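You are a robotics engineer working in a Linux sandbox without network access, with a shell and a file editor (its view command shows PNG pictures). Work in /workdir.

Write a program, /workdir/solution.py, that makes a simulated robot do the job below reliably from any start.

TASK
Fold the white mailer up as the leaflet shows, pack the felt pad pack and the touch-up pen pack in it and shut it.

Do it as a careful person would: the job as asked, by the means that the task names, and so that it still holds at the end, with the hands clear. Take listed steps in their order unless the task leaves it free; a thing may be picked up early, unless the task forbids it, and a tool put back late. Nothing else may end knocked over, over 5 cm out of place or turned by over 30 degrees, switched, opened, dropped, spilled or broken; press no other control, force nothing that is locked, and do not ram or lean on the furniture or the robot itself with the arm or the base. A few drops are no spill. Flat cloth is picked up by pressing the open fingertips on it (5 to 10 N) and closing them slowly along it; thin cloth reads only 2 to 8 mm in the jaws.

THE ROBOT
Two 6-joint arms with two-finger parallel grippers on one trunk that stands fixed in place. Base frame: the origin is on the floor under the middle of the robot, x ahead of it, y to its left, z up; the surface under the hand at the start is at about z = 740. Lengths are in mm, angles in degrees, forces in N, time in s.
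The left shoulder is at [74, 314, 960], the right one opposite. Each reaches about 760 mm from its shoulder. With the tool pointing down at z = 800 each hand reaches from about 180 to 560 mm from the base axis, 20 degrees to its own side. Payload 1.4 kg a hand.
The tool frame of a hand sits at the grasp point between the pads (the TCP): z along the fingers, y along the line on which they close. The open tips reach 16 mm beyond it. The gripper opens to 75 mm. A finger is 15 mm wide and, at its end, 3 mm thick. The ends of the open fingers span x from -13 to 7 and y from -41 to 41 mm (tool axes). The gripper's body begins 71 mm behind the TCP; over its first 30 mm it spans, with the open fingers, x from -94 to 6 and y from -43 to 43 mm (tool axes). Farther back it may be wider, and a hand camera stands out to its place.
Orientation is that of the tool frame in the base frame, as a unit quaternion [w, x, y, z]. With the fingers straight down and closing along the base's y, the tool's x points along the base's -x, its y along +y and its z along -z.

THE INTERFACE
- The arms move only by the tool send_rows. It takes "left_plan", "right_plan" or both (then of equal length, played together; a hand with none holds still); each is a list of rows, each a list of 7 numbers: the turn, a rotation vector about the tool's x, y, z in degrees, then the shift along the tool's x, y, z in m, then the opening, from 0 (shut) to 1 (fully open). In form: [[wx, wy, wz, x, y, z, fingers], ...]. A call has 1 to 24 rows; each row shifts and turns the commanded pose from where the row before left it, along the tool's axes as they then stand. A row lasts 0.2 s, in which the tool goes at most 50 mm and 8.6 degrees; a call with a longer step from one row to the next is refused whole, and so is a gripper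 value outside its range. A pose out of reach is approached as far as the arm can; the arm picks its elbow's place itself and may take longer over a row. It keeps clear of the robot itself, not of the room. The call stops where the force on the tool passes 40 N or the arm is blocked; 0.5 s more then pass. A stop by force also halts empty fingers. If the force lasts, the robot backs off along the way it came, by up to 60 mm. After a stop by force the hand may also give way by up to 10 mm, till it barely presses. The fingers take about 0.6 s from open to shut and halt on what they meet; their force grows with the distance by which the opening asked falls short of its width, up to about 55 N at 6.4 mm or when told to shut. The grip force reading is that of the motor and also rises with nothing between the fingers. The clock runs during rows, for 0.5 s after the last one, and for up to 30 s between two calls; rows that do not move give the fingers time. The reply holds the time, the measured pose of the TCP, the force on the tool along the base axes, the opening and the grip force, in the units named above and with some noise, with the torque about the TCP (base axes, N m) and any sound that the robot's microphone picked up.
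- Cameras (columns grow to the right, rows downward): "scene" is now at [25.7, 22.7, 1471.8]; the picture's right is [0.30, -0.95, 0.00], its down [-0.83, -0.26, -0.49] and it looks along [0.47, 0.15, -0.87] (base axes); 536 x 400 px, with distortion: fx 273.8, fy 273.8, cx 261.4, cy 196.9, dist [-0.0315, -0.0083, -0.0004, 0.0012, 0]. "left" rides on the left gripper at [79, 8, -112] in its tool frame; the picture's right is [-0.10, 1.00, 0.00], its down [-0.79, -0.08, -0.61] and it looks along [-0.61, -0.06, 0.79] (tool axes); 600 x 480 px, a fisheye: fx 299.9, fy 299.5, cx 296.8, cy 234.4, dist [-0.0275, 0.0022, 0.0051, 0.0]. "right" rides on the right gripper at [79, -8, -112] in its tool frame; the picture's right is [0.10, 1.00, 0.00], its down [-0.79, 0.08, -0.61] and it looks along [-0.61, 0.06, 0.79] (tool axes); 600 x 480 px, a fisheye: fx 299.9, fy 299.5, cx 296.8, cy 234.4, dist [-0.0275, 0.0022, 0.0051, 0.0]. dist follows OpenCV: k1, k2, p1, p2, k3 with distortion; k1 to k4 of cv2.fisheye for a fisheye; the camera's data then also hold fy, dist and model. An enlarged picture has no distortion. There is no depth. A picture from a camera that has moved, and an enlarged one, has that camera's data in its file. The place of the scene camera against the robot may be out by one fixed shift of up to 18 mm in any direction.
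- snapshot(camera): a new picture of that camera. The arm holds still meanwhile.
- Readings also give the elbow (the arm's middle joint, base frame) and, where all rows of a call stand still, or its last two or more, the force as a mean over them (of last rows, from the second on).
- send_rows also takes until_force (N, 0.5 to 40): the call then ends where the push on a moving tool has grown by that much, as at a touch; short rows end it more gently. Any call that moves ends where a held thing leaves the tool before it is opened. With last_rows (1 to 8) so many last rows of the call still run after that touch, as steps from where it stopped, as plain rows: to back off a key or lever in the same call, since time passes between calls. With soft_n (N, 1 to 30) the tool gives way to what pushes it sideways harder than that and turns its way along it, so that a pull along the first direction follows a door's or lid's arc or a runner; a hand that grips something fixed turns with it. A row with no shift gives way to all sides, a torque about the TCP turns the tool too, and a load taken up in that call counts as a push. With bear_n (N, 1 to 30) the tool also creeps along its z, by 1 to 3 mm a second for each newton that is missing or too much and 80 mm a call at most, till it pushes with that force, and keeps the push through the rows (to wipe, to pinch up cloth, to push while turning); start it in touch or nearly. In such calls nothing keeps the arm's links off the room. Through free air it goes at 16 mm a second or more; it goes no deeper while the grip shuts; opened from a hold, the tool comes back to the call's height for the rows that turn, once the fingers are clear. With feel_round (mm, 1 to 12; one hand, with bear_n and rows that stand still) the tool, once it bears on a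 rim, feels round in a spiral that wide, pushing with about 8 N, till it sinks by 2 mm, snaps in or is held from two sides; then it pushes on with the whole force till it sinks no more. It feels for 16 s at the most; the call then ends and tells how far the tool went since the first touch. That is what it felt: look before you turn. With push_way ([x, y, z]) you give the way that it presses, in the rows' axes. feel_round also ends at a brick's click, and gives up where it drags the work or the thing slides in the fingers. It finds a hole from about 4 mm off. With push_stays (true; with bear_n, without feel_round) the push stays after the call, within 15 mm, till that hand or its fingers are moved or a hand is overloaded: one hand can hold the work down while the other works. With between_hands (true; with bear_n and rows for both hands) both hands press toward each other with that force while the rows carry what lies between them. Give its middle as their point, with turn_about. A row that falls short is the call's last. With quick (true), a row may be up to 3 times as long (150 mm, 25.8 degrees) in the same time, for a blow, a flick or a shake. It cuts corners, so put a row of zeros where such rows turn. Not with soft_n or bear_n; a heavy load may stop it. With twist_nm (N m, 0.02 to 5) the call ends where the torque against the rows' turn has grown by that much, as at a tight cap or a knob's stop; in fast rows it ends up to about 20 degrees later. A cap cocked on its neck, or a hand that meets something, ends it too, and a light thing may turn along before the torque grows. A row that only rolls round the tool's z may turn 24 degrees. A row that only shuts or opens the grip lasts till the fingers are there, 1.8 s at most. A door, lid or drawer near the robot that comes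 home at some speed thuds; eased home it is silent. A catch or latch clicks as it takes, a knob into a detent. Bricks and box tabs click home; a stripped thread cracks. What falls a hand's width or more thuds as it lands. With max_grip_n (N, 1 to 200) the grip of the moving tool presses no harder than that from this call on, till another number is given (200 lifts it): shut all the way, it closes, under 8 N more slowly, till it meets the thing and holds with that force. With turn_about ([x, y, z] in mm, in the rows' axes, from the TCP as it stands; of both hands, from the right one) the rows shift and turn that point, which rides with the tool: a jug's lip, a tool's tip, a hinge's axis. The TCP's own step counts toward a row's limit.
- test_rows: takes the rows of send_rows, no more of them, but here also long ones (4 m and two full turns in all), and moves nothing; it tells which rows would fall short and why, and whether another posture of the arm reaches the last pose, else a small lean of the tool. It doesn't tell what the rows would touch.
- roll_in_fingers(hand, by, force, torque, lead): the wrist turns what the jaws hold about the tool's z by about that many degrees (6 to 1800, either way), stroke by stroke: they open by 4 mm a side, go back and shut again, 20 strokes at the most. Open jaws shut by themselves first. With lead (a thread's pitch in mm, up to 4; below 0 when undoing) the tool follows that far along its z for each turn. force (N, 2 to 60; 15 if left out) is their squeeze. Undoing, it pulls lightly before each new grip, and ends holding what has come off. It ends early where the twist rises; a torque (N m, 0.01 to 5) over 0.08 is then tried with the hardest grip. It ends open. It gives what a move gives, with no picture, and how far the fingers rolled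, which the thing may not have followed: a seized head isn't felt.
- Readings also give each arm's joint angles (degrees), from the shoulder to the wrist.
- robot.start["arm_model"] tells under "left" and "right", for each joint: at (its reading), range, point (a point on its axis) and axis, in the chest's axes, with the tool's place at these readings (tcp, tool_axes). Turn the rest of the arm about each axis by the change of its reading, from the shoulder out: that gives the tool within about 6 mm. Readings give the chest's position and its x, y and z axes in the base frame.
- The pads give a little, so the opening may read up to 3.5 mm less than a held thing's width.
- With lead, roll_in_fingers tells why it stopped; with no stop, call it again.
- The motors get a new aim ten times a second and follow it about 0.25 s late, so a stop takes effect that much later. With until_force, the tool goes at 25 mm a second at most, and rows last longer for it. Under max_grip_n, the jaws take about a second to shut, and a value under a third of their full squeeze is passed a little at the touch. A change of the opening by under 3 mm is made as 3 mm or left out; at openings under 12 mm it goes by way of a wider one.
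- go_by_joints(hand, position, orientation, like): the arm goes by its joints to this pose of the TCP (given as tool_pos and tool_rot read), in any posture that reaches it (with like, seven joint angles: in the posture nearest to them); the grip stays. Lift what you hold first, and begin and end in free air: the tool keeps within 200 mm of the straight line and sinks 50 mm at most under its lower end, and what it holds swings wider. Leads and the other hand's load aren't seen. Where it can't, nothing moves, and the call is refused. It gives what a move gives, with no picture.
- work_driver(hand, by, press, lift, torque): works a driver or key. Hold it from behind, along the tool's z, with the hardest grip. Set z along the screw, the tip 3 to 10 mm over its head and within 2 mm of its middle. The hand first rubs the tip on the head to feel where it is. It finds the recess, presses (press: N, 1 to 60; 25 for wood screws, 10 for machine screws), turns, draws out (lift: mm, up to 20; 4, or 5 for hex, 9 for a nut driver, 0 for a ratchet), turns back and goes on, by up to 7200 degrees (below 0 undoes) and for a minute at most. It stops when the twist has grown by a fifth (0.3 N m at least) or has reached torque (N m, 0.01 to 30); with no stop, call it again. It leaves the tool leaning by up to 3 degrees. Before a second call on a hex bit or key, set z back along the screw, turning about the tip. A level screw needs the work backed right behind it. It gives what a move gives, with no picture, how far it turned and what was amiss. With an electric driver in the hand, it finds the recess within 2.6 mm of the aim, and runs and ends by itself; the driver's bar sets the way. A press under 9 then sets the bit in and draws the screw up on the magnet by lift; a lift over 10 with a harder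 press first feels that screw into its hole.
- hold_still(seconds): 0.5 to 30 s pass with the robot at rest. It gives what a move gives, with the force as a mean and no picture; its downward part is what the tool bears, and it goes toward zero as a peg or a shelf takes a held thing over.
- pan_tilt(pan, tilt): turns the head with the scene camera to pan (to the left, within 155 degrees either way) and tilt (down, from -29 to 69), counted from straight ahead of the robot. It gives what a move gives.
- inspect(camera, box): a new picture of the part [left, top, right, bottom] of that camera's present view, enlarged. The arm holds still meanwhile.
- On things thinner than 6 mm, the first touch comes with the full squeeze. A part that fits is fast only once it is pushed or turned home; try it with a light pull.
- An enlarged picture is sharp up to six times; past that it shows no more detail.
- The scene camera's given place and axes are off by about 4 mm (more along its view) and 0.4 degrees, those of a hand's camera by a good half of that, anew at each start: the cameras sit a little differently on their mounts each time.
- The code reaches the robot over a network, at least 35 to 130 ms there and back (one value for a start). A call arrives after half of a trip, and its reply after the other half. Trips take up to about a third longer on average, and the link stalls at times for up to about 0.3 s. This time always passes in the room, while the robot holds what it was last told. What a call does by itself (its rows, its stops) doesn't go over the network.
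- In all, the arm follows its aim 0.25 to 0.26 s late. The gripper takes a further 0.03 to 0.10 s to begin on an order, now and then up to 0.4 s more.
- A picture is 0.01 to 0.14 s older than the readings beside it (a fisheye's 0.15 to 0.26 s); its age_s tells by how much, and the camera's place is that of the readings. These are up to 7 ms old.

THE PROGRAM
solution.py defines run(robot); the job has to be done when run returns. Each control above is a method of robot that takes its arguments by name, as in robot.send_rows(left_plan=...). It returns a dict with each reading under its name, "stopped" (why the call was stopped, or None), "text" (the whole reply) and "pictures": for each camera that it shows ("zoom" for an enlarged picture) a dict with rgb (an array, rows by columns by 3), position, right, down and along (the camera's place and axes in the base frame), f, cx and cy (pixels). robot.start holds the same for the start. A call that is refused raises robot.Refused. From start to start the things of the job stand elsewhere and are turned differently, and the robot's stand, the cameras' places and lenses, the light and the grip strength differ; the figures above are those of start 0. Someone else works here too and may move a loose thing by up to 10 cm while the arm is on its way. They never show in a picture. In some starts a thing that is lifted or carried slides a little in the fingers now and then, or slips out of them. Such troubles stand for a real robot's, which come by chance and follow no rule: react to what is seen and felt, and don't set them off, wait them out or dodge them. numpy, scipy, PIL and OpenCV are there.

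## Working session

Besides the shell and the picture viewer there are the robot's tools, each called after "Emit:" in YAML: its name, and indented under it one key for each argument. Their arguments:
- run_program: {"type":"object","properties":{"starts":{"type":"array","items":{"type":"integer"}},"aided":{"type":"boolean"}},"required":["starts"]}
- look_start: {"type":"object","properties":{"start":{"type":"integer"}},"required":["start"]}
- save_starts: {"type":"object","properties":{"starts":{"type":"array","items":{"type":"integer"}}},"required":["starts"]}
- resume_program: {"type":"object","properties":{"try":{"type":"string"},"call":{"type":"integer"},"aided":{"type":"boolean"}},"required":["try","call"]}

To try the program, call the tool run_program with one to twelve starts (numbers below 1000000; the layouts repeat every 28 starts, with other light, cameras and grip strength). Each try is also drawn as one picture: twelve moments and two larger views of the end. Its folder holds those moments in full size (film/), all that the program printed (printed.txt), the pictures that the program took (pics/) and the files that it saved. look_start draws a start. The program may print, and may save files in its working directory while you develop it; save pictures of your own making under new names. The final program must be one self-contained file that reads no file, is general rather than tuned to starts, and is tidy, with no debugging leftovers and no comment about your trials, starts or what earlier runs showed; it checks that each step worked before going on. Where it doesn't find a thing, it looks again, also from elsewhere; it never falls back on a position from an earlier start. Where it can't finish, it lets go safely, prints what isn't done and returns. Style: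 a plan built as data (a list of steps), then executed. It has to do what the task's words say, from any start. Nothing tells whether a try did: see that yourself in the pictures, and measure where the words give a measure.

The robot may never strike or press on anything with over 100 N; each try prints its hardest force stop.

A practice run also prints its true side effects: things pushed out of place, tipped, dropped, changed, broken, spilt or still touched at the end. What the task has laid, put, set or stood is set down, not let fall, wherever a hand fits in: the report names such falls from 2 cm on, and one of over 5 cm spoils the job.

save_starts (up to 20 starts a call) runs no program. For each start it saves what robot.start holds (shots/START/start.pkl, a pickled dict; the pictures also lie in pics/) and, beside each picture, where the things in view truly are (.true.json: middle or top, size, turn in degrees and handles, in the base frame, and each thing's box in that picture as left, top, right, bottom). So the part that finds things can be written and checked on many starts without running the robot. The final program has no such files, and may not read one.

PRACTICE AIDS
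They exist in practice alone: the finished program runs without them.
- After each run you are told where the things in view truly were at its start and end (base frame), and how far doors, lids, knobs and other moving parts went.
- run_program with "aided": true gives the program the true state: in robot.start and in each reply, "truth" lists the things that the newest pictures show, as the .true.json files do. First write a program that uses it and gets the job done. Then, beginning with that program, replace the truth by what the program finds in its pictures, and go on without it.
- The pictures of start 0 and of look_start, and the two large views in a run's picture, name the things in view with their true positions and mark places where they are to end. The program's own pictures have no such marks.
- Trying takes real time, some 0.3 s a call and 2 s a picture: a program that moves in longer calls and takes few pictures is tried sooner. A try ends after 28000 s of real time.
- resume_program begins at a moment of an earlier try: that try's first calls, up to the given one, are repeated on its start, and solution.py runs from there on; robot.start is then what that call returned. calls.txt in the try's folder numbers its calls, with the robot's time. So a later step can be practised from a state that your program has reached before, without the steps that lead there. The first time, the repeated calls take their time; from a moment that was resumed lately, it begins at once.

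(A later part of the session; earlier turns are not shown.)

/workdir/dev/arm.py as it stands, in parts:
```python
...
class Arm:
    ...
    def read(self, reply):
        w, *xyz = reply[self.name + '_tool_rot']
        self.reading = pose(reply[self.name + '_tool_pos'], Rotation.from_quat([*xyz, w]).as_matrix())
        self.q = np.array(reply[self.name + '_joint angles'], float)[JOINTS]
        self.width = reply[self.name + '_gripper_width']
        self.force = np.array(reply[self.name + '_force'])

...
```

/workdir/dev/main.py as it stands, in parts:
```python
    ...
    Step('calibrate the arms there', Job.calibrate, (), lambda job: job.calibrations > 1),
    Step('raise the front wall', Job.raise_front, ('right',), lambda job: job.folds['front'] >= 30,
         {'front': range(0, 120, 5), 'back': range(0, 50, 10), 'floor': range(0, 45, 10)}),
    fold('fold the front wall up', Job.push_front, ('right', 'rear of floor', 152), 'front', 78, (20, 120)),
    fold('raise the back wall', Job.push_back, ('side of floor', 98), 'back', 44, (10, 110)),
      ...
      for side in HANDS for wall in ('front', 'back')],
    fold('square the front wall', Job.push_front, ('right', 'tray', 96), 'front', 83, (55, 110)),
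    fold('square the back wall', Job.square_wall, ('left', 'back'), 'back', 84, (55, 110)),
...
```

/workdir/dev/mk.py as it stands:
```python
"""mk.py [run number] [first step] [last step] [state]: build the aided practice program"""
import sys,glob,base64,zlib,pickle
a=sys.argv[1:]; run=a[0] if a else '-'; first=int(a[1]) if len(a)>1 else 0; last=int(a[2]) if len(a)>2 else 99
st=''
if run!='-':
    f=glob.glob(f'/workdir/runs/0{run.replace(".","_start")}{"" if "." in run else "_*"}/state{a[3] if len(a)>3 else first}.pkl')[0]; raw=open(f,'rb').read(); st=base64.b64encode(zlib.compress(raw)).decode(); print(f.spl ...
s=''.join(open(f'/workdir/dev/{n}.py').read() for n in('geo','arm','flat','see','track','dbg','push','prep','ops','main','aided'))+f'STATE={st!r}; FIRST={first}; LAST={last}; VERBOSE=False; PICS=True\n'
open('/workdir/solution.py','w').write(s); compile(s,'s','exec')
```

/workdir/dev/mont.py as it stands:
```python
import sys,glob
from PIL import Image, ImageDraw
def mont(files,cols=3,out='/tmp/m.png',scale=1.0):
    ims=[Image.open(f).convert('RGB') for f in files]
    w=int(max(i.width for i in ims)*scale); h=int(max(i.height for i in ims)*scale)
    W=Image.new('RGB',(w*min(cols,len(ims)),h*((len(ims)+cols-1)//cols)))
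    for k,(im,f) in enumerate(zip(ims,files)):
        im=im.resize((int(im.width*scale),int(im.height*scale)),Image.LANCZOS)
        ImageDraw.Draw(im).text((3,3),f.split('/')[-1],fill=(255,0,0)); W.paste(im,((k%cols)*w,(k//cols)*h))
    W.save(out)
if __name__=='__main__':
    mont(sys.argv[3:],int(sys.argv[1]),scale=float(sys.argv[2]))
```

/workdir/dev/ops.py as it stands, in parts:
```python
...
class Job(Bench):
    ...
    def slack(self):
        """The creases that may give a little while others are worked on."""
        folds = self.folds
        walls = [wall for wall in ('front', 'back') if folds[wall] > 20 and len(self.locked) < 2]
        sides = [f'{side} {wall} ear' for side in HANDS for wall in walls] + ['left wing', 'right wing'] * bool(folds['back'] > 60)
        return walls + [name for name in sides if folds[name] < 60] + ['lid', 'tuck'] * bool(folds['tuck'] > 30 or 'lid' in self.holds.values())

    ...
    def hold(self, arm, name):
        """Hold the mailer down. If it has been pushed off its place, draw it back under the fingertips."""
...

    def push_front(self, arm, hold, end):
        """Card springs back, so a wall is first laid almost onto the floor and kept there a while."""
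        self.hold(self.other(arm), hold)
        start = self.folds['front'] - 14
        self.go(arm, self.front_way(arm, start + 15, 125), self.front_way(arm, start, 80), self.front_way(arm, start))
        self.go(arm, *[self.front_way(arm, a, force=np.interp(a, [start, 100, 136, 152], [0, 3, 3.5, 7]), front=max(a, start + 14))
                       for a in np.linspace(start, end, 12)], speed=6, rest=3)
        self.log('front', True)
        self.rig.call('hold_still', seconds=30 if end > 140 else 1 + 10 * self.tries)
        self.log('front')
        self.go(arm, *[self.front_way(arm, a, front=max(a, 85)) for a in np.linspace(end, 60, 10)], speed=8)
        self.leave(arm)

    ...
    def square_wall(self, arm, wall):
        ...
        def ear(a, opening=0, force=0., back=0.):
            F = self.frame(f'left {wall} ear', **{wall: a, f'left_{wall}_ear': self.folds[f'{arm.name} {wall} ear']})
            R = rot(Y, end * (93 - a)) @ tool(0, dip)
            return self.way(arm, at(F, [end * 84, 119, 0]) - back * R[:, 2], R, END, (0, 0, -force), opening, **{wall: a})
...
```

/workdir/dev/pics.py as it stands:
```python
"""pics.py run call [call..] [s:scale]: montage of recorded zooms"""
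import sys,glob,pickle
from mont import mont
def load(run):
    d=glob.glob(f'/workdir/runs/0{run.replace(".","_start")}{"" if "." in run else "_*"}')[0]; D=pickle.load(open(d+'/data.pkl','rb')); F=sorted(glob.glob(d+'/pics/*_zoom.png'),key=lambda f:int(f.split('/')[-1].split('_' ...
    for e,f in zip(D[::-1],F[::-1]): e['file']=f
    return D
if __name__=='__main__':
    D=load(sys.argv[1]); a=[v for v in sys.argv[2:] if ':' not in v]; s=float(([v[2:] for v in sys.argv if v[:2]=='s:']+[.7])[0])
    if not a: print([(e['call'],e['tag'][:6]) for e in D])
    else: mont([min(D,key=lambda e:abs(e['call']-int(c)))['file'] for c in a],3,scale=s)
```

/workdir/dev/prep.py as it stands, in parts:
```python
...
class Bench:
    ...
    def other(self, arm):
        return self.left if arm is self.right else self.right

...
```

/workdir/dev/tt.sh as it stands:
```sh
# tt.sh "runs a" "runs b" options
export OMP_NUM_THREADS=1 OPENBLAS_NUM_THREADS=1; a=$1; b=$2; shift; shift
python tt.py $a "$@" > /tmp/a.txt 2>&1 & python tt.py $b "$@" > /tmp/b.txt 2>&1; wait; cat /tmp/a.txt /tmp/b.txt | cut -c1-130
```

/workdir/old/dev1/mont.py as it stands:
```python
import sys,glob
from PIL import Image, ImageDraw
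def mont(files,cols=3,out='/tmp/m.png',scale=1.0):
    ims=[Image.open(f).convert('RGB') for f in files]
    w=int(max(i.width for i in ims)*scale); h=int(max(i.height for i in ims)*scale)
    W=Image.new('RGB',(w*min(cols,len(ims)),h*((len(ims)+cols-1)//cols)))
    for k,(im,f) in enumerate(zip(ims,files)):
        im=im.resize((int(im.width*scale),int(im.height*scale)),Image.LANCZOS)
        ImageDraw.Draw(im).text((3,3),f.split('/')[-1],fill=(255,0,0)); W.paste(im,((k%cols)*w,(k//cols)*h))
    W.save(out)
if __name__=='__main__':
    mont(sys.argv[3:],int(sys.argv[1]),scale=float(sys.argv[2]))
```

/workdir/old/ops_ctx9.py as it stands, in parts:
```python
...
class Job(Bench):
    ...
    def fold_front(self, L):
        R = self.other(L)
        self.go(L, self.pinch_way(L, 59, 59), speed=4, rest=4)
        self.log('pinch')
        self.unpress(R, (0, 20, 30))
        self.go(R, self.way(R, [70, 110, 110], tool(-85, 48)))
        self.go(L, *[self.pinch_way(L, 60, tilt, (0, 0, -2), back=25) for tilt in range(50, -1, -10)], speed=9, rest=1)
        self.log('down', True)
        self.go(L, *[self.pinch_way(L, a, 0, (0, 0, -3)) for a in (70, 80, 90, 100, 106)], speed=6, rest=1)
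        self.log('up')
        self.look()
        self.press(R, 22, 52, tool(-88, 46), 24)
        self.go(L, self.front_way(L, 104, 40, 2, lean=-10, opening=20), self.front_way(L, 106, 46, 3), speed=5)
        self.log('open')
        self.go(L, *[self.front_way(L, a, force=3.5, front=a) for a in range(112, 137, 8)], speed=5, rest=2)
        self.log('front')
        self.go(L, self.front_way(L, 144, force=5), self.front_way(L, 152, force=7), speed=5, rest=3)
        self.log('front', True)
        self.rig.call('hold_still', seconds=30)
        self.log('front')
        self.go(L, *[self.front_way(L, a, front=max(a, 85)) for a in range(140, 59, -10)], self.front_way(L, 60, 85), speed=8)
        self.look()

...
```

```bash
cd /workdir/dev; python pics.py 91 521 527 529 533 436 442 s:0.85; grep -E 'lw=' ../runs/091_*/log.txt | cut -c1-120
```

```text
  436 back: back=100 lw=12 lid=4 @449,33,741 y1 | l[43 70 98]w0
  466 look [437.2  21.4] 1.1 q0.93 front=86 back=90 lfe=-7 lbe=-15 rfe=-7 rbe=-14 lw=10
  476 look [437.7  21.4] 1.3 q0.94 front=71 back=90 lfe=97 lbe=-14 rfe=-9 rbe=-14 lw=10
  486 look [437.8  21.7] 1.3 q0.97 front=71 back=77 lbe=93 rfe=-8 rbe=-14 lw=12
  492 look [438.1  20.9] 1.2 q0.94 front=70 back=77 rfe=-8 rbe=-14 lw=12
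  502 look [438.1  20.8] 1.2 q0.94 front=69 back=77 rfe=98 rbe=-15 lw=12
  512 look [437.9  20.7] 1.3 q0.93 front=70 back=69 rbe=97 lw=11
  521 look [437.9  20.7] 1.3 q0.94 front=86 back=69 lw=12
  533 look [436.8  20. ] 1.6 q0.94 front=86 back=88 lw=10
  536 look [436.7  19.5] 1.7 q0.91 front=86 back=88 lw=10
  549 look [436.9  19.4] 1.5 q0.92 front=86 back=88 lw=10 rt=3 ri=4
  562 look [437.1  19.5] 1.5 q0.92 front=86 back=88 lw=10 rt=7 ri=5 ro=6
```

View /tmp/m.png

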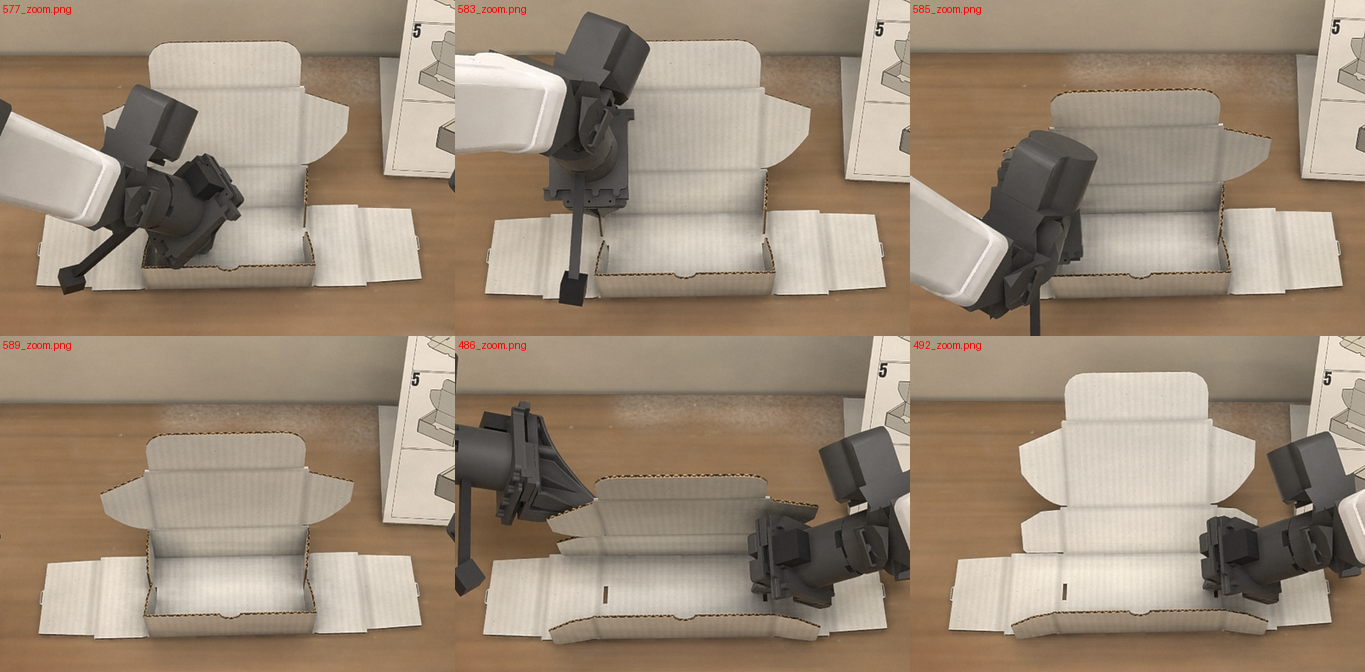

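```bash
cd /workdir/dev; python - <<'E'
s=open('ops.py').read()
s=s.replace("""**{wall: a, f'left_{wall}_ear': self.folds[f'{arm.name} {wall} ear']})""","""**{wall: a, f'left {wall} ear': 96})""")
s=s.replace("['left wing', 'right wing'] * bool(folds['back'] > 60)","['left wing', 'right wing'] * bool(folds['back'] > 42)")
open('ops.py','w').write(s)
s=open('main.py').read()
s=s.replace("""Job.push_front, ('right', 'tray', 96), 'front', 83""","""Job.square_wall, ('left', 'front'), 'front', 83""")
open('main.py','w').write(s)
E
python dry.py 16 17 444 85 0 e:42 l:8| cut -c1-170
bash tt.sh '88.6 88.7' '88.5 83.0' a:9 b:16 n:6 "x:slack_of=lambda e,f:[*e['slack'],'lid']"; bash tt.sh '88.6' '88.5 83.0' a:9 b:16 n:6
```

```text
16 square_wall ('left', 'front') row 1202
   o253 rows 1203-1208: Lm5/tuck:0@1203 Lcarriage-/front:5@1203 Lbody/lid:7@1203 
   o253 rows 1209-1217: Lm5/tuck:3@1209 Lbody/lid:7@1209 
   o256 rows 1236-1247: Ltip+/left front ear:-4@1244 Lfinger+/front:6@1243 
   o258 rows 1248-1257: Ltip+/left front ear:-4@1248 Lfinger-/front:6@1249 
   o261 rows 1258-1269: Ltip+/left front ear:-4@1260 Lfinger-/front:6@1258 
17 square_wall ('left', 'back') row 1280
   o256 rows 1292-1303: Ltip+/left back ear:-4@1300 
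   o258 rows 1304-1313: Ltip+/left back ear:-4@1307 Lfinger+/left front ear:3@1307 
   o261 rows 1314-1325: Ltip+/left back ear:-4@1314 Lfinger+/left front ear:4@1314 
88.6 0 of 9 mean [-0.1 -0.2 -0. ] sd [0.2 0.3 0.1] q [90.6 91.5] 5.9s
88.7 311 11 [-0.8  0.1 -0.2] back=84/88 lid=11/7 m596/581 q0.85
88.7 389 16 [-0.1 -0.2  0.1] lw=-6/0 rw=-6/-0 m555/1554 q0.87
88.7 2 of 9 mean [-0.3 -0.1  0. ] sd [0.3 0.2 0.2] q [85.4 89.4] 5.8s
88.5 0 of 9 mean [-0.1  0.2  0.2] sd [0.3 0.4 0.1] q [90.2 91.7] 6.0s
83.0 0 of 9 mean [-0.1 -0.3  0.2] sd [0.3 0.4 0.1] q [88.6 89.4] 5.9s
88.6 182 11 [-0.2  0.  -0.2] rfe=-41/-12 m364/373 q0.91
88.6 192 12 [ 0.1  0.4 -0. ] rfe=-46/-12 m364/397 q0.92
88.6 2 of 9 mean [-0.2 -0.2 -0. ] sd [0.2 0.3 0.1] q [90.5 91.4] 5.2s
88.5 0 of 9 mean [-0.   0.2  0.2] sd [0.3 0.4 0.1] q [90.2 91.7] 5.3s
83.0 0 of 9 mean [-0.2 -0.3  0.2] sd [0.3 0.4 0.1] q [88.4 89.4] 5.1s
```

```bash
cd /workdir/dev; python - <<'E'
s=open('ops.py').read()
s=s.replace("""['left wing', 'right wing'] * bool(folds['back'] > 42)
        return walls + [name for name in sides if folds[name] < 60] + ['lid', 'tuck'] * bool(folds['tuck'] > 30 or 'lid' in self.holds.values())""",
"""['left wing', 'right wing', 'lid'] * bool(folds['back'] > 42)
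        return walls + [name for name in sides if folds[name] < 60] + ['tuck'] * bool(folds['tuck'] > 30 or 'lid' in self.holds.values())""")
s=s.replace("""    def push_front(self, arm, hold, end):""","""    def push_front(self, arm):""")
s=s.replace("""        self.hold(self.other(arm), hold)
        start = self.folds['front'] - 14""","""        self.hold(self.other(arm), 'rear of floor')
        start, end = self.folds['front'] - 14, 152""")
s=s.replace("""seconds=30 if end > 140 else 1 + 10 * self.tries)
        self.log('front')""","""seconds=30)
        self.log('front')""")
open('ops.py','w').write(s)
s=open('main.py').read()
s=s.replace("('right', 'rear of floor', 152)","('right',)")
open('main.py','w').write(s)
E
grep -n -A7 'def slack' ops.py; python mk.py - 0
```

```text
28:    def slack(self):
29-        """The creases that may give a little while others are worked on."""
30-        folds = self.folds
31-        walls = [wall for wall in ('front', 'back') if folds[wall] > 20 and len(self.locked) < 2]
32-        sides = [f'{side} {wall} ear' for side in HANDS for wall in walls] + ['left wing', 'right wing', 'lid'] * bool(folds['back'] > 42)
33-        return walls + [name for name in sides if folds[name] < 60] + ['tuck'] * bool(folds['tuck'] > 30 or 'lid' in self.holds.values())
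34-
35-    def look(self, **loose):
```

Emit:
run_program:
  starts: [7,8,9,2]
  aided: true

```text
start 7: the program ran to its end; ended at 1340 s after 639 calls; force stops 0; side effects: none; picture: runs/092_start7/film.png
truly, at the start (base frame, mm): white mailer middle [498.0, 96.0, 741.0], turned 123.0 degrees; felt pad pack middle [422.0, -271.0, 748.0], turned -177.0 degrees; white mailer inside top [494.0, 94.0, 743.0], turned 123.0 degrees; touch-up pen pack middle [623.0, 360.0, 748.0], turned -136.0 degrees; white mailer tuck flap middle [300.0, -31.0, 741.0], turned to -0.0 degrees (shut 90.0, open 0.0); white mailer left lid wing middle [419.0, -77.0, 741.0], turned to 0.0 degrees (shut 90.0, open 0.0); white mailer lid middle [363.0, 10.0, 741.0], turned to -0.0 degrees (shut 90.0, open 0.0); white mailer back wall middle [430.0, 52.0, 741.0], turned to -0.0 degrees (shut 90.0, open 0.0); white mailer left back ear middle [492.0, -41.0, 741.0], turned to 0.0 degrees (shut 90.0, open 0.0); white mailer right lid wing middle [307.0, 97.0, 741.0], turned to 0.0 degrees (shut 90.0, open 0.0); white mailer right back ear middle [370.0, 148.0, 741.0], turned to 0.0 degrees (shut 90.0, open 0.0); white mailer left outer wall middle [564.0, -7.0, 741.0], turned to -0.0 degrees (shut 90.0, open 0.0); white mailer left wall top middle [581.0, -34.0, 741.0], turned to -0.0 degrees (shut 90.0, open 0.0); white mailer left inner wall middle [598.0, -61.0, 741.0], turned to -0.0 degrees (shut 90.0, open 0.0); white mailer right outer wall middle [431.0, 199.0, 741.0], turned to -0.0 degrees (shut 90.0, open 0.0); white mailer right wall top middle [414.0, 226.0, 741.0], turned to -0.0 degrees (shut 90.0, open 0.0)
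truly, at the end (base frame, mm): white mailer middle [439.0, 80.0, 741.0], turned -92.0 degrees; touch-up pen pack middle [425.0, 79.0, 751.0], turned 87.0 degrees; white mailer left wall top middle [442.0, 170.0, 800.0], turned to 82.1 degrees (shut 90.0, open 0.0); white mailer right wall top middle [436.0, -10.0, 800.0], turned to 81.5 degrees (shut 90.0, open 0.0); white mailer left front ear middle [412.0, 171.0, 769.0], turned to 89.4 degrees (shut 90.0, open 0.0); white mailer right front ear middle [407.0, -9.0, 769.0], turned to 89.4 degrees (shut 90.0, open 0.0); white mailer left outer wall middle [442.0, 173.0, 771.0], turned to 89.6 degrees (shut 90.0, open 0.0); white mailer right outer wall middle [436.0, -14.0, 771.0], turned to 89.6 degrees (shut 90.0, open 0.0); white mailer left inner wall middle [442.0, 166.0, 772.0], turned to 97.1 degrees (shut 90.0, open 0.0); white mailer left lid wing middle [442.0, 159.0, 776.0], turned to 96.9 degrees (shut 90.0, open 0.0); white mailer right inner wall middle [436.0, -7.0, 772.0], turned to 97.7 degrees (shut 90.0, open 0.0); white mailer right lid wing middle [437.0, 0.0, 776.0], turned to 96.9 degrees (shut 90.0, open 0.0); white mailer lid middle [439.0, 80.0, 797.0], turned to 91.4 degrees (shut 90.0, open 0.0); white mailer front wall middle [387.0, 81.0, 770.0], turned to 89.3 degrees (shut 90.0, open 0.0); white mailer tuck flap middle [390.0, 81.0, 769.0], turned to 88.2 degrees (shut 90.0, open 0.0); white mailer back wall middle [490.0, 78.0, 771.0], turned to 91.2 degrees (shut 90.0, open 0.0)
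truly, parts that move: white mailer tuck flap turns from 90 (shut) to 0 (open) degrees: -0 at the start, -0.1 to 159.3 on the way, 88.2 at the end; white mailer left lid wing turns from 90 (shut) to 0 (open) degrees: 0 at the start, -13.8 to 166 on the way, 96.9 at the end; white mailer lid turns from 90 (shut) to 0 (open) degrees: -0 at the start, -2.8 to 91.5 on the way, 91.4 at the end; white mailer back wall turns from 90 (shut) to 0 (open) degrees: -0 at the start, -0 to 147.3 on the way, 91.2 at the end; white mailer left back ear turns from 90 (shut) to 0 (open) degrees: 0 at the start, -26.7 to 168.2 on the way, 89.5 at the end; white mailer right lid wing turns from 90 (shut) to 0 (open) degrees: 0 at the start, 0 to 165.6 on the way, 96.9 at the end; white mailer right back ear turns from 90 (shut) to 0 (open) degrees: 0 at the start, -26.7 to 172 on the way, 89.4 at the end; white mailer left outer wall turns from 90 (shut) to 0 (open) degrees: -0 at the start, -0 to 90.4 on the way, 89.6 at the end
again 18
end call 639 looks off: 4 back=91 front=89 lid=91 rfe=89 lbe=90 ro=90 rbe=89 lw=97 rw=97 tuck=92 rt=82 lo=90 ri=98 li=97 lfe=89 lt=82

start 8: the program ran to its end; ended at 1130 s after 468 calls; force stops 0; side effects: none; picture: runs/092_start8/film.png
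truly, at the start (base frame, mm): white mailer middle [368.0, -78.0, 741.0], turned -70.0 degrees; felt pad pack middle [332.0, -386.0, 748.0], turned -94.0 degrees; white mailer inside top [371.0, -77.0, 743.0], turned -70.0 degrees; touch-up pen pack middle [351.0, 264.0, 748.0], turned 157.0 degrees; white mailer left wall top middle [314.0, 67.0, 741.0], turned to -0.0 degrees (shut 90.0, open 0.0); white mailer right front ear middle [333.0, -211.0, 741.0], turned to -0.0 degrees (shut 90.0, open 0.0); white mailer left inner wall middle [303.0, 96.0, 741.0], turned to -0.0 degrees (shut 90.0, open 0.0); white mailer left outer wall middle [325.0, 37.0, 741.0], turned to -0.0 degrees (shut 90.0, open 0.0); white mailer right outer wall middle [410.0, -193.0, 741.0], turned to -0.0 degrees (shut 90.0, open 0.0); white mailer left back ear middle [403.0, 55.0, 741.0], turned to 0.0 degrees (shut 90.0, open 0.0); white mailer right wall top middle [422.0, -223.0, 741.0], turned to -0.0 degrees (shut 90.0, open 0.0); white mailer front wall middle [292.0, -106.0, 741.0], turned to 0.0 degrees (shut 90.0, open 0.0); white mailer left front ear middle [254.0, 0.0, 741.0], turned to -0.0 degrees (shut 90.0, open 0.0); white mailer right inner wall middle [432.0, -253.0, 741.0], turned to -0.0 degrees (shut 90.0, open 0.0); white mailer right back ear middle [481.0, -156.0, 741.0], turned to 0.0 degrees (shut 90.0, open 0.0); white mailer left lid wing middle [482.0, 74.0, 741.0], turned to 0.0 degrees (shut 90.0, open 0.0)
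truly, at the end (base frame, mm): white mailer middle [448.0, 16.0, 741.0], turned -90.0 degrees; touch-up pen pack middle [433.0, 14.0, 751.0], turned 88.0 degrees; white mailer left wall top middle [447.0, 106.0, 800.0], turned to 81.1 degrees (shut 90.0, open 0.0); white mailer right wall top middle [448.0, -75.0, 800.0], turned to 82.7 degrees (shut 90.0, open 0.0); white mailer left front ear middle [418.0, 106.0, 769.0], turned to 89.5 degrees (shut 90.0, open 0.0); white mailer right front ear middle [419.0, -75.0, 769.0], turned to 89.5 degrees (shut 90.0, open 0.0); white mailer left outer wall middle [447.0, 109.0, 771.0], turned to 89.6 degrees (shut 90.0, open 0.0); white mailer right outer wall middle [448.0, -78.0, 771.0], turned to 89.6 degrees (shut 90.0, open 0.0); white mailer left inner wall middle [447.0, 102.0, 772.0], turned to 98.1 degrees (shut 90.0, open 0.0); white mailer right inner wall middle [448.0, -71.0, 772.0], turned to 96.5 degrees (shut 90.0, open 0.0); white mailer left lid wing middle [448.0, 95.0, 776.0], turned to 96.2 degrees (shut 90.0, open 0.0); white mailer right lid wing middle [449.0, -64.0, 776.0], turned to 96.9 degrees (shut 90.0, open 0.0); white mailer lid middle [448.0, 16.0, 797.0], turned to 91.4 degrees (shut 90.0, open 0.0); white mailer front wall middle [396.0, 15.0, 770.0], turned to 89.3 degrees (shut 90.0, open 0.0); white mailer tuck flap middle [399.0, 15.0, 770.0], turned to 88.2 degrees (shut 90.0, open 0.0); white mailer back wall middle [499.0, 16.0, 771.0], turned to 91.2 degrees (shut 90.0, open 0.0)
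truly, parts that move: white mailer left wall top turns from 90 (shut) to 0 (open) degrees: -0 at the start, -0 to 98.3 on the way, 81.1 at the end; white mailer right front ear turns from 90 (shut) to 0 (open) degrees: -0 at the start, -24.9 to 172 on the way, 89.5 at the end; white mailer left inner wall turns from 90 (shut) to 0 (open) degrees: -0 at the start, -0 to 110.8 on the way, 98.1 at the end; white mailer left outer wall turns from 90 (shut) to 0 (open) degrees: -0 at the start, -0 to 90.4 on the way, 89.6 at the end; white mailer right outer wall turns from 90 (shut) to 0 (open) degrees: -0 at the start, -0 to 90.6 on the way, 89.6 at the end; white mailer left back ear turns from 90 (shut) to 0 (open) degrees: 0 at the start, -25.2 to 172 on the way, 89.6 at the end; white mailer right wall top turns from 90 (shut) to 0 (open) degrees: -0 at the start, -0.4 to 98.3 on the way, 82.7 at the end; white mailer front wall turns from 90 (shut) to 0 (open) degrees: 0 at the start, 0 to 145.3 on the way, 89.3 at the end
end call 468 looks off: 5 back=91 front=89 lid=91 rfe=90 rbe=89 ro=90 lbe=90 rw=97 lw=96 tuck=90 rt=83 lo=90 ri=96 lfe=90 li=98 lt=81

start 9: the program ran to its end; ended at 1270 s after 593 calls; force stops 0; side effects: none; picture: runs/092_start9/film.png
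truly, at the start (base frame, mm): white mailer middle [406.0, 30.0, 741.0], turned 34.0 degrees; felt pad pack middle [514.0, -190.0, 748.0], turned -66.0 degrees; white mailer inside top [404.0, 33.0, 743.0], turned 34.0 degrees; touch-up pen pack middle [343.0, 349.0, 748.0], turned 40.0 degrees; white mailer lid middle [317.0, 162.0, 741.0], turned to -0.0 degrees (shut 90.0, open 0.0); white mailer right lid wing middle [402.0, 220.0, 741.0], turned to 0.0 degrees (shut 90.0, open 0.0); white mailer back wall middle [361.0, 97.0, 741.0], turned to -0.0 degrees (shut 90.0, open 0.0); white mailer tuck flap middle [275.0, 225.0, 741.0], turned to -0.0 degrees (shut 90.0, open 0.0); white mailer right back ear middle [455.0, 159.0, 741.0], turned to 0.0 degrees (shut 90.0, open 0.0); white mailer left lid wing middle [231.0, 105.0, 741.0], turned to 0.0 degrees (shut 90.0, open 0.0); white mailer left wall top middle [278.0, -57.0, 741.0], turned to -0.0 degrees (shut 90.0, open 0.0); white mailer left inner wall middle [251.0, -74.0, 741.0], turned to -0.0 degrees (shut 90.0, open 0.0); white mailer left outer wall middle [304.0, -38.0, 741.0], turned to -0.0 degrees (shut 90.0, open 0.0); white mailer left back ear middle [268.0, 33.0, 741.0], turned to 0.0 degrees (shut 90.0, open 0.0); white mailer right outer wall middle [507.0, 99.0, 741.0], turned to -0.0 degrees (shut 90.0, open 0.0); white mailer left front ear middle [357.0, -98.0, 741.0], turned to -0.0 degrees (shut 90.0, open 0.0)
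truly, at the end (base frame, mm): white mailer middle [451.0, 69.0, 741.0], turned -87.0 degrees; touch-up pen pack middle [438.0, 70.0, 751.0], turned -88.0 degrees; white mailer left wall top middle [446.0, 159.0, 800.0], turned to 80.1 degrees (shut 90.0, open 0.0); white mailer right wall top middle [456.0, -21.0, 800.0], turned to 82.9 degrees (shut 90.0, open 0.0); white mailer left front ear middle [417.0, 158.0, 769.0], turned to 89.5 degrees (shut 90.0, open 0.0); white mailer right front ear middle [427.0, -22.0, 769.0], turned to 89.4 degrees (shut 90.0, open 0.0); white mailer left outer wall middle [446.0, 163.0, 771.0], turned to 89.6 degrees (shut 90.0, open 0.0); white mailer right outer wall middle [456.0, -24.0, 771.0], turned to 89.6 degrees (shut 90.0, open 0.0); white mailer left inner wall middle [446.0, 156.0, 772.0], turned to 99.1 degrees (shut 90.0, open 0.0); white mailer right inner wall middle [456.0, -17.0, 772.0], turned to 96.3 degrees (shut 90.0, open 0.0); white mailer left lid wing middle [448.0, 147.0, 777.0], turned to 100.3 degrees (shut 90.0, open 0.0); white mailer right lid wing middle [456.0, -9.0, 776.0], turned to 98.9 degrees (shut 90.0, open 0.0); white mailer lid middle [451.0, 69.0, 797.0], turned to 91.4 degrees (shut 90.0, open 0.0); white mailer front wall middle [399.0, 66.0, 770.0], turned to 89.2 degrees (shut 90.0, open 0.0); white mailer tuck flap middle [402.0, 67.0, 769.0], turned to 88.2 degrees (shut 90.0, open 0.0); white mailer back wall middle [502.0, 72.0, 771.0], turned to 91.2 degrees (shut 90.0, open 0.0)
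truly, parts that move: white mailer lid turns from 90 (shut) to 0 (open) degrees: -0 at the start, -2.8 to 91.5 on the way, 91.4 at the end; white mailer right lid wing turns from 90 (shut) to 0 (open) degrees: 0 at the start, 0 to 168.3 on the way, 98.9 at the end; white mailer back wall turns from 90 (shut) to 0 (open) degrees: -0 at the start, -0 to 147.4 on the way, 91.2 at the end; white mailer tuck flap turns from 90 (shut) to 0 (open) degrees: -0 at the start, -0.1 to 158.3 on the way, 88.2 at the end; white mailer right back ear turns from 90 (shut) to 0 (open) degrees: 0 at the start, -27.2 to 172 on the way, 89.6 at the end; white mailer left lid wing turns from 90 (shut) to 0 (open) degrees: 0 at the start, -16.9 to 171.1 on the way, 100.3 at the end; white mailer left wall top turns from 90 (shut) to 0 (open) degrees: -0 at the start, -0 to 98.3 on the way, 80.1 at the end; white mailer left inner wall turns from 90 (shut) to 0 (open) degrees: -0 at the start, -0 to 110.2 on the way, 99.1 at the end
again 18
end call 593 looks off: 8 back=91 front=89 lid=91 rfe=89 rbe=90 rw=99 ro=90 lbe=89 lw=100 tuck=91 rt=83 lo=90 ri=96 li=99 lfe=90 lt=80

start 2: the program ran to its end; ended at 1298 s after 617 calls; force stops 0; side effects: none; picture: runs/092_start2/film.png
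truly, at the start (base frame, mm): white mailer middle [473.0, 109.0, 741.0], turned 153.0 degrees; felt pad pack middle [327.0, -202.0, 748.0], turned 114.0 degrees; white mailer inside top [471.0, 105.0, 743.0], turned 153.0 degrees; touch-up pen pack middle [601.0, 351.0, 748.0], turned -141.0 degrees; white mailer tuck flap middle [364.0, -100.0, 741.0], turned to -0.0 degrees (shut 90.0, open 0.0); white mailer lid middle [399.0, -33.0, 741.0], turned to -0.0 degrees (shut 90.0, open 0.0); white mailer right lid wing middle [307.0, 14.0, 741.0], turned to 0.0 degrees (shut 90.0, open 0.0); white mailer left lid wing middle [490.0, -81.0, 741.0], turned to 0.0 degrees (shut 90.0, open 0.0); white mailer back wall middle [435.0, 37.0, 741.0], turned to -0.0 degrees (shut 90.0, open 0.0); white mailer right back ear middle [336.0, 90.0, 741.0], turned to 0.0 degrees (shut 90.0, open 0.0); white mailer left back ear middle [536.0, -13.0, 741.0], turned to 0.0 degrees (shut 90.0, open 0.0); white mailer right outer wall middle [364.0, 165.0, 741.0], turned to -0.0 degrees (shut 90.0, open 0.0); white mailer right wall top middle [335.0, 180.0, 741.0], turned to -0.0 degrees (shut 90.0, open 0.0); white mailer right inner wall middle [307.0, 194.0, 741.0], turned to -0.0 degrees (shut 90.0, open 0.0); white mailer left outer wall middle [581.0, 52.0, 741.0], turned to -0.0 degrees (shut 90.0, open 0.0); white mailer left wall top middle [610.0, 37.0, 741.0], turned to -0.0 degrees (shut 90.0, open 0.0)
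truly, at the end (base frame, mm): white mailer middle [474.0, 54.0, 741.0], turned -91.0 degrees; touch-up pen pack middle [461.0, 60.0, 751.0], turned 88.0 degrees; white mailer right wall top middle [473.0, -36.0, 800.0], turned to 81.2 degrees (shut 90.0, open 0.0); white mailer left wall top middle [474.0, 144.0, 800.0], turned to 81.2 degrees (shut 90.0, open 0.0); white mailer right front ear middle [443.0, -36.0, 769.0], turned to 89.4 degrees (shut 90.0, open 0.0); white mailer left front ear middle [445.0, 144.0, 769.0], turned to 89.4 degrees (shut 90.0, open 0.0); white mailer right outer wall middle [473.0, -40.0, 771.0], turned to 89.6 degrees (shut 90.0, open 0.0); white mailer left outer wall middle [474.0, 147.0, 771.0], turned to 89.6 degrees (shut 90.0, open 0.0); white mailer right inner wall middle [473.0, -33.0, 772.0], turned to 98.0 degrees (shut 90.0, open 0.0); white mailer left inner wall middle [474.0, 140.0, 772.0], turned to 98.0 degrees (shut 90.0, open 0.0); white mailer right lid wing middle [474.0, -25.0, 776.0], turned to 99.4 degrees (shut 90.0, open 0.0); white mailer left lid wing middle [475.0, 134.0, 776.0], turned to 93.8 degrees (shut 90.0, open 0.0); white mailer lid middle [474.0, 54.0, 797.0], turned to 91.4 degrees (shut 90.0, open 0.0); white mailer front wall middle [422.0, 54.0, 770.0], turned to 89.3 degrees (shut 90.0, open 0.0); white mailer tuck flap middle [425.0, 54.0, 769.0], turned to 88.2 degrees (shut 90.0, open 0.0); white mailer back wall middle [525.0, 53.0, 771.0], turned to 91.2 degrees (shut 90.0, open 0.0)
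truly, parts that move: white mailer tuck flap turns from 90 (shut) to 0 (open) degrees: -0 at the start, -0.1 to 156.5 on the way, 88.2 at the end; white mailer lid turns from 90 (shut) to 0 (open) degrees: -0 at the start, -3.7 to 91.5 on the way, 91.4 at the end; white mailer right lid wing turns from 90 (shut) to 0 (open) degrees: 0 at the start, 0 to 169.2 on the way, 99.4 at the end; white mailer left lid wing turns from 90 (shut) to 0 (open) degrees: 0 at the start, -15.3 to 160.1 on the way, 93.8 at the end; white mailer back wall turns from 90 (shut) to 0 (open) degrees: -0 at the start, -0 to 148.2 on the way, 91.2 at the end; white mailer right back ear turns from 90 (shut) to 0 (open) degrees: 0 at the start, -27.9 to 172 on the way, 89.4 at the end; white mailer left back ear turns from 90 (shut) to 0 (open) degrees: 0 at the start, -27.9 to 170.2 on the way, 89.4 at the end; white mailer right outer wall turns from 90 (shut) to 0 (open) degrees: -0 at the start, -1 to 90.6 on the way, 89.6 at the end
lay the felt pad pack aside: the fingers missed the felt pad pack
again 2
end call 617 looks off: 3 back=91 front=89 lid=91 rfe=89 lbe=89 ro=90 lw=94 rbe=89 rw=99 tuck=89 rt=81 lo=90 ri=98 li=98 lfe=89 lt=81
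```

```bash
cd /workdir; cp solution.py old/solution_092.py
for s in 7 8 9 2; do echo "--- $s"; grep -E 'OFF|trouble|try [1-9]|stopped|blocked|short' runs/092_start$s/log.txt | grep -v 'left the tool' | cut -c1-170; done
```

```text
--- 7
  333 look [450.2  77.6] -1.8 q0.90 front=87 back=54 lfe=-11 lbe=-3 rfe=-12 rbe=-15 OFF [-0.5  0.6 -0.3] rbe=0
== lift the right flap try 1 (18) call 452
  622 look [443.1  73.9] -2.6 q0.84 lid=32 tuck=97 OFF [-0.3 -0.3 -0. ] tuck=125 tuck=125
  624 look [442.4  74.2] -2.8 q0.87 lid=55 tuck=132 OFF [-0.6 -0.5 -0.4] lid=47 lid=47
  626 look [444.   73.7] -2.8 q0.90 lid=85 tuck=140 OFF [-0.5 -0.5 -0.2] lid=69 lid=69
--- 8
  143 look [442.   18.9] 0.5 q0.94 front=62 back=41 OFF [ 0.5 -0.7  0.2] front=103
  148 look [442.1  18.9] 0.4 q0.94 front=61 back=42 lfe=2 OFF [ 0.5 -0.8 -0. ] back=38 back=38
  158 look [442.2  19. ] 0.4 q0.94 front=88 back=42 lfe=-10 rfe=-11 rbe=2 rw=-2 OFF [ 0.2 -0.7  0.2] back=38
  453 look [446.3   8.6] -0.4 q0.91 lid=69 tuck=92 OFF [-0.9 -1.9  0.1] lid=59 tuck=120 lid=59 tuck=120
  457 look [448.8   8.3] 0.1 q0.89 tuck=79 lid=83 OFF [-0.1 -1.3  0.3] tuck=104 lid=68 tuck=104
--- 9
  254 look [444.   58.8] 1.1 q0.92 front=61 back=41 OFF [ 0.2 -0.1  0.2] front=103
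  259 look [444.5  58.1] 1.2 q0.92 front=60 back=41 OFF [ 0.8 -0.8  0.5] back=37 back=37
  269 look [444.2  58.6] 1.2 q0.92 front=86 back=42 lfe=-7 rfe=-8 rbe=-3 OFF [-0.1 -0.4  0.3] back=37
== lift the right flap try 1 (18) call 405
  534 look [440.9  54. ] 1.9 q0.82 lw=3 lid=-2 tuck=85 OFF [4.3 1.3 0. ] 
  547 look [444.4  54. ] 2.8 q0.84 lw=5 rw=98 lid=-2 tuck=76 OFF [4.5 1.  0.1] 
  578 look [453.1  48.5] 2.0 q0.89 lid=67 tuck=112 OFF [-0.5 -1.1  0.3] lid=58 lid=58
  580 look [456.1  48.6] 2.0 q0.90 tuck=118 lid=85 OFF [-0.8 -0.7  0.5] lid=74
  582 look [454.9  49.7] 2.0 q0.86 tuck=112 lid=93 OFF [0.4 0.1 0.2] lid=84
--- 2
  39 trouble the fingers missed the felt pad pack:  | r[339  16  76]w75
== lay the felt pad pack aside try 1 (2) call 39
  294 look [442.4  59.2] 1.8 q0.95 front=108 back=41 floor=-2 OFF [ 0.2  0.  -0.1] front=104
  559 look [444.9  63.7] 1.6 q0.84 lw=2 rw=3 lid=-2 tuck=86 OFF [ 3.8 -0.   0.1] 
  604 look [459.1  59.5] 0.2 q0.91 tuck=95 lid=85 OFF [-0.8 -0.4  0.9] lid=75
```

View /workdir/runs/092_start2/film.png

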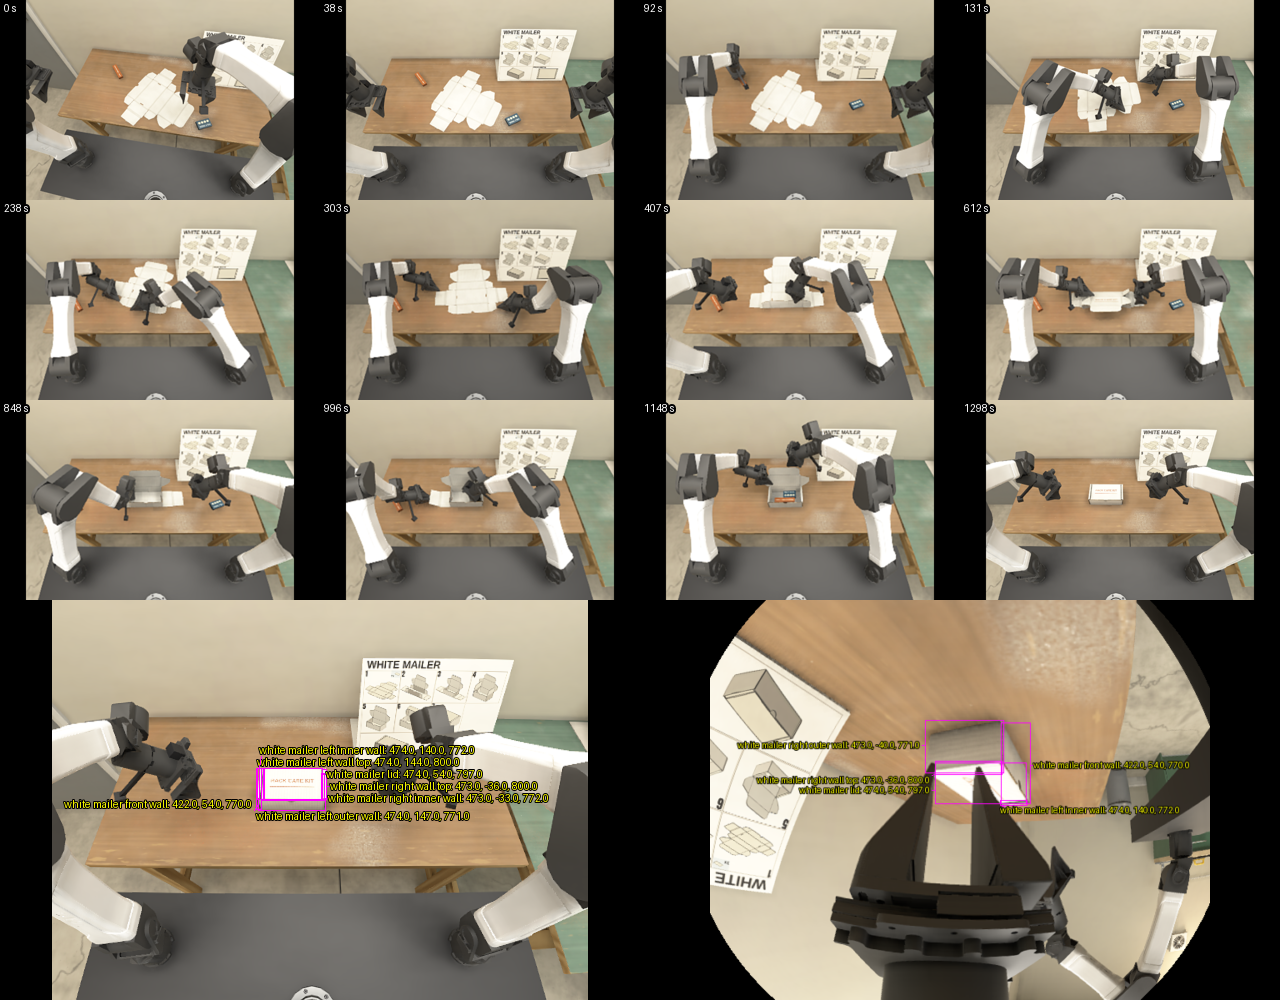

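```bash
cd /workdir; for r in 092_start7 092_start8 092_start9 092_start2 088_start5 088_start6; do echo "--- $r"; awk '/^==/{p=($0 ~ /lift the/)} p' runs/$r/log.txt | grep -E '^==|touch|edge tips|lift tips' | sed -E 's/tips \[[^]]*\]//; s/\| [lr]\[.*//; s/ +/ /g; s/@[0-9,-]*//' | cut -c1-100 | tr '\n' ';' | sed 's/== lift the/\n/g'; echo; done
```

```text
--- 092_start7

 right flap try 0 (18) call 436; 443 touch [ -26.3 -207.5 -2.2] F[-2. -9. 3.]: ; 449 edge [ -25.7 -207.3 10.5] F[-2. -6. 1.]: ri=3 ro=2 rt=4 ; 450 lift [ -27.4 -173.2 54.5] F[-1. -4. 4.]: ri=18 rt=50 ;
 right flap try 1 (18) call 452; 456 touch [ -29.6 -191.4 -1.3] F[-1. -2. 2.]: ri=7 rt=25 ; 462 edge [ -26.2 -183.8 13.6] F[-1. -1. -1.]: ri=8 ro=6 rt=30 ; 463 lift [ -34. -168.5 50.7] F[-0. -2. -1.]: ri=13 ro=14 rt=42 ;
 left flap try 0 (20) call 484; 494 touch [-30.8 133.5 5.9] F[-1. 7. 6.]:  ; 500 edge [-29.2 133. 17.6] F[ 1. 5. -0.]: li=3 lo=3 lt=3 ; 501 lift [-33.7 91.3 61.2] F[1. 2. 0.]: li=17 lo=10 lt=47 ;
--- 092_start8

 right flap try 0 (18) call 275; 285 touch [ -27.2 -207.6 -2.6] F[-1. -9. 3.]: ; 291 edge [ -26.8 -206.9 10.5] F[ 0. -6. -1.]: ri=3 ro=2 rt=4 ; 292 lift [ -27.9 -173.6 54.4] F[ 0. -4. 3.]: ri=15 rt=52 ;
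 left flap try 0 (20) call 313; 323 touch [-27.9 135.7 5. ] F[-2. 7. 8.]: ; 329 edge [-26.9 132.6 17.9] F[ 2. 6. -2.]: li=3 lo=3 lt=3 ; 330 lift [-29.9 94.7 60.5] F[2. 2. 1.]: li=14 lo=5 lt=52 ;
--- 092_start9

 right flap try 0 (18) call 386; 396 touch [ -30.2 -207.9 -1.8] F[-2. -8. 1.]: ; 402 edge [ -29.8 -206.9 12.2] F[-1. -6. -1.]: ri=4 ro=2 rt=4 ; 403 lift [ -33.5 -162.4 53.8] F[-1. -1. 1.]: rt=7 ;
 right flap try 1 (18) call 405; 409 touch [ -32.6 -207. -1.6] F[ 0. -7. 1.]: ; 415 edge [ -30.7 -204. 11.4] F[-0. -5. 0.]: ri=5 rt=15  ; 416 lift [ -35.5 -171.3 53.9] F[-1. -3. 0.]: ri=13 ro=22 rt=27 ;
 left flap try 0 (20) call 437; 447 touch [-24.4 138.2 3.7] F[-2. 9. 11.]:  ; 453 edge [-23. 132.5 14.9] F[ 0. 8. -1.]: lo=3 lt=2  ; 454 lift [-35. 92. 56.6] F[ 2. 2. -0.]: li=17 lo=13 lt=42 ;
--- 092_start2

 right flap try 0 (18) call 426; 433 touch [ -28. -208.3 -3.7] F[-0. -7. 9.]: ; 439 edge [ -27.1 -207.2 7. ] F[ 0. -7. 0.]: ri=2 ro=3 rt=2 ; 440 lift [ -32.5 -167.9 50.5] F[-0. -3. 0.]: ri=18 ro=8 rt=47 ;
 left flap try 0 (20) call 461; 471 touch [-26.1 143.1 3.3] F[-1. 8. 11.]: ; 477 edge [-24.4 132.9 16.9] F[ 1. 6. -1.]: li=2 lo=3 lt=2 ; 478 lift [-29.8 96.8 58. ] F[-0. 2. 0.]: li=15 lo=4 lt=49 ;
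--- 088_start5

 right flap try 0 (17) call 398; 408 touch [ -29.7 -208.3 -2.2] F[-2. -9. 3.]: ; 414 edge [ -29.1 -207.8 10.7] F[ 0. -7. -0.]: ri=4 ro=3 rt=4 ; 415 lift [ -33.9 -162.4 52.6] F[-2. -2. -0.]: ri=16 rt=7 ;
 left flap try 0 (19) call 436; 446 touch [-23.1 135. 5.5] F[-2. 6. 8.]: ; 452 edge [-22. 133.2 16.9] F[ 1. 6. -0.]: li=2 lo=3 lt=2 ; 453 lift [-27.7 95.4 58.8] F[-0. 3. 1.]: li=16 lo=4 lt=50 ;
--- 088_start6

 right flap try 0 (17) call 243; 253 touch [ -28.1 -207.6 -2.2] F[-2. -8. 5.]: ; 259 edge [ -27.2 -207. 10.5] F[-1. -6. 0.]: ri=3 ro=2 rt=3 ; 260 lift [ -29.3 -173.4 54.7] F[ 0. -4. 4.]: ri=16 rt=52 ;
 left flap try 0 (19) call 281; 291 touch [-29.1 134.9 7.7] F[0. 6. 5.]: ; 297 edge [-28.6 134.1 19. ] F[-1. 4. 1.]: li=2 lo=3 lt=3  ; 298 lift [-31.7 95.8 63.1] F[ 2. 1. -1.]: li=14 lo=7 lt=49 ;
```

```bash
cd /workdir; grep -E '^  (452|465) look' runs/092_start7/log.txt; cd dev; python tt.py 92.7 c:452 | head -1
```

```text
  452 look [443.8  76.2] -2.2 q0.92 front=88 back=87 lid=2 rt=-2
  465 look [444.   75.9] -2.2 q0.91 front=88 back=87 lid=2 rt=12 ri=16 ro=3
92.7 452 18 [-0.8 -0.  -0.3] rt=-1/22 m309/316 q0.92
```

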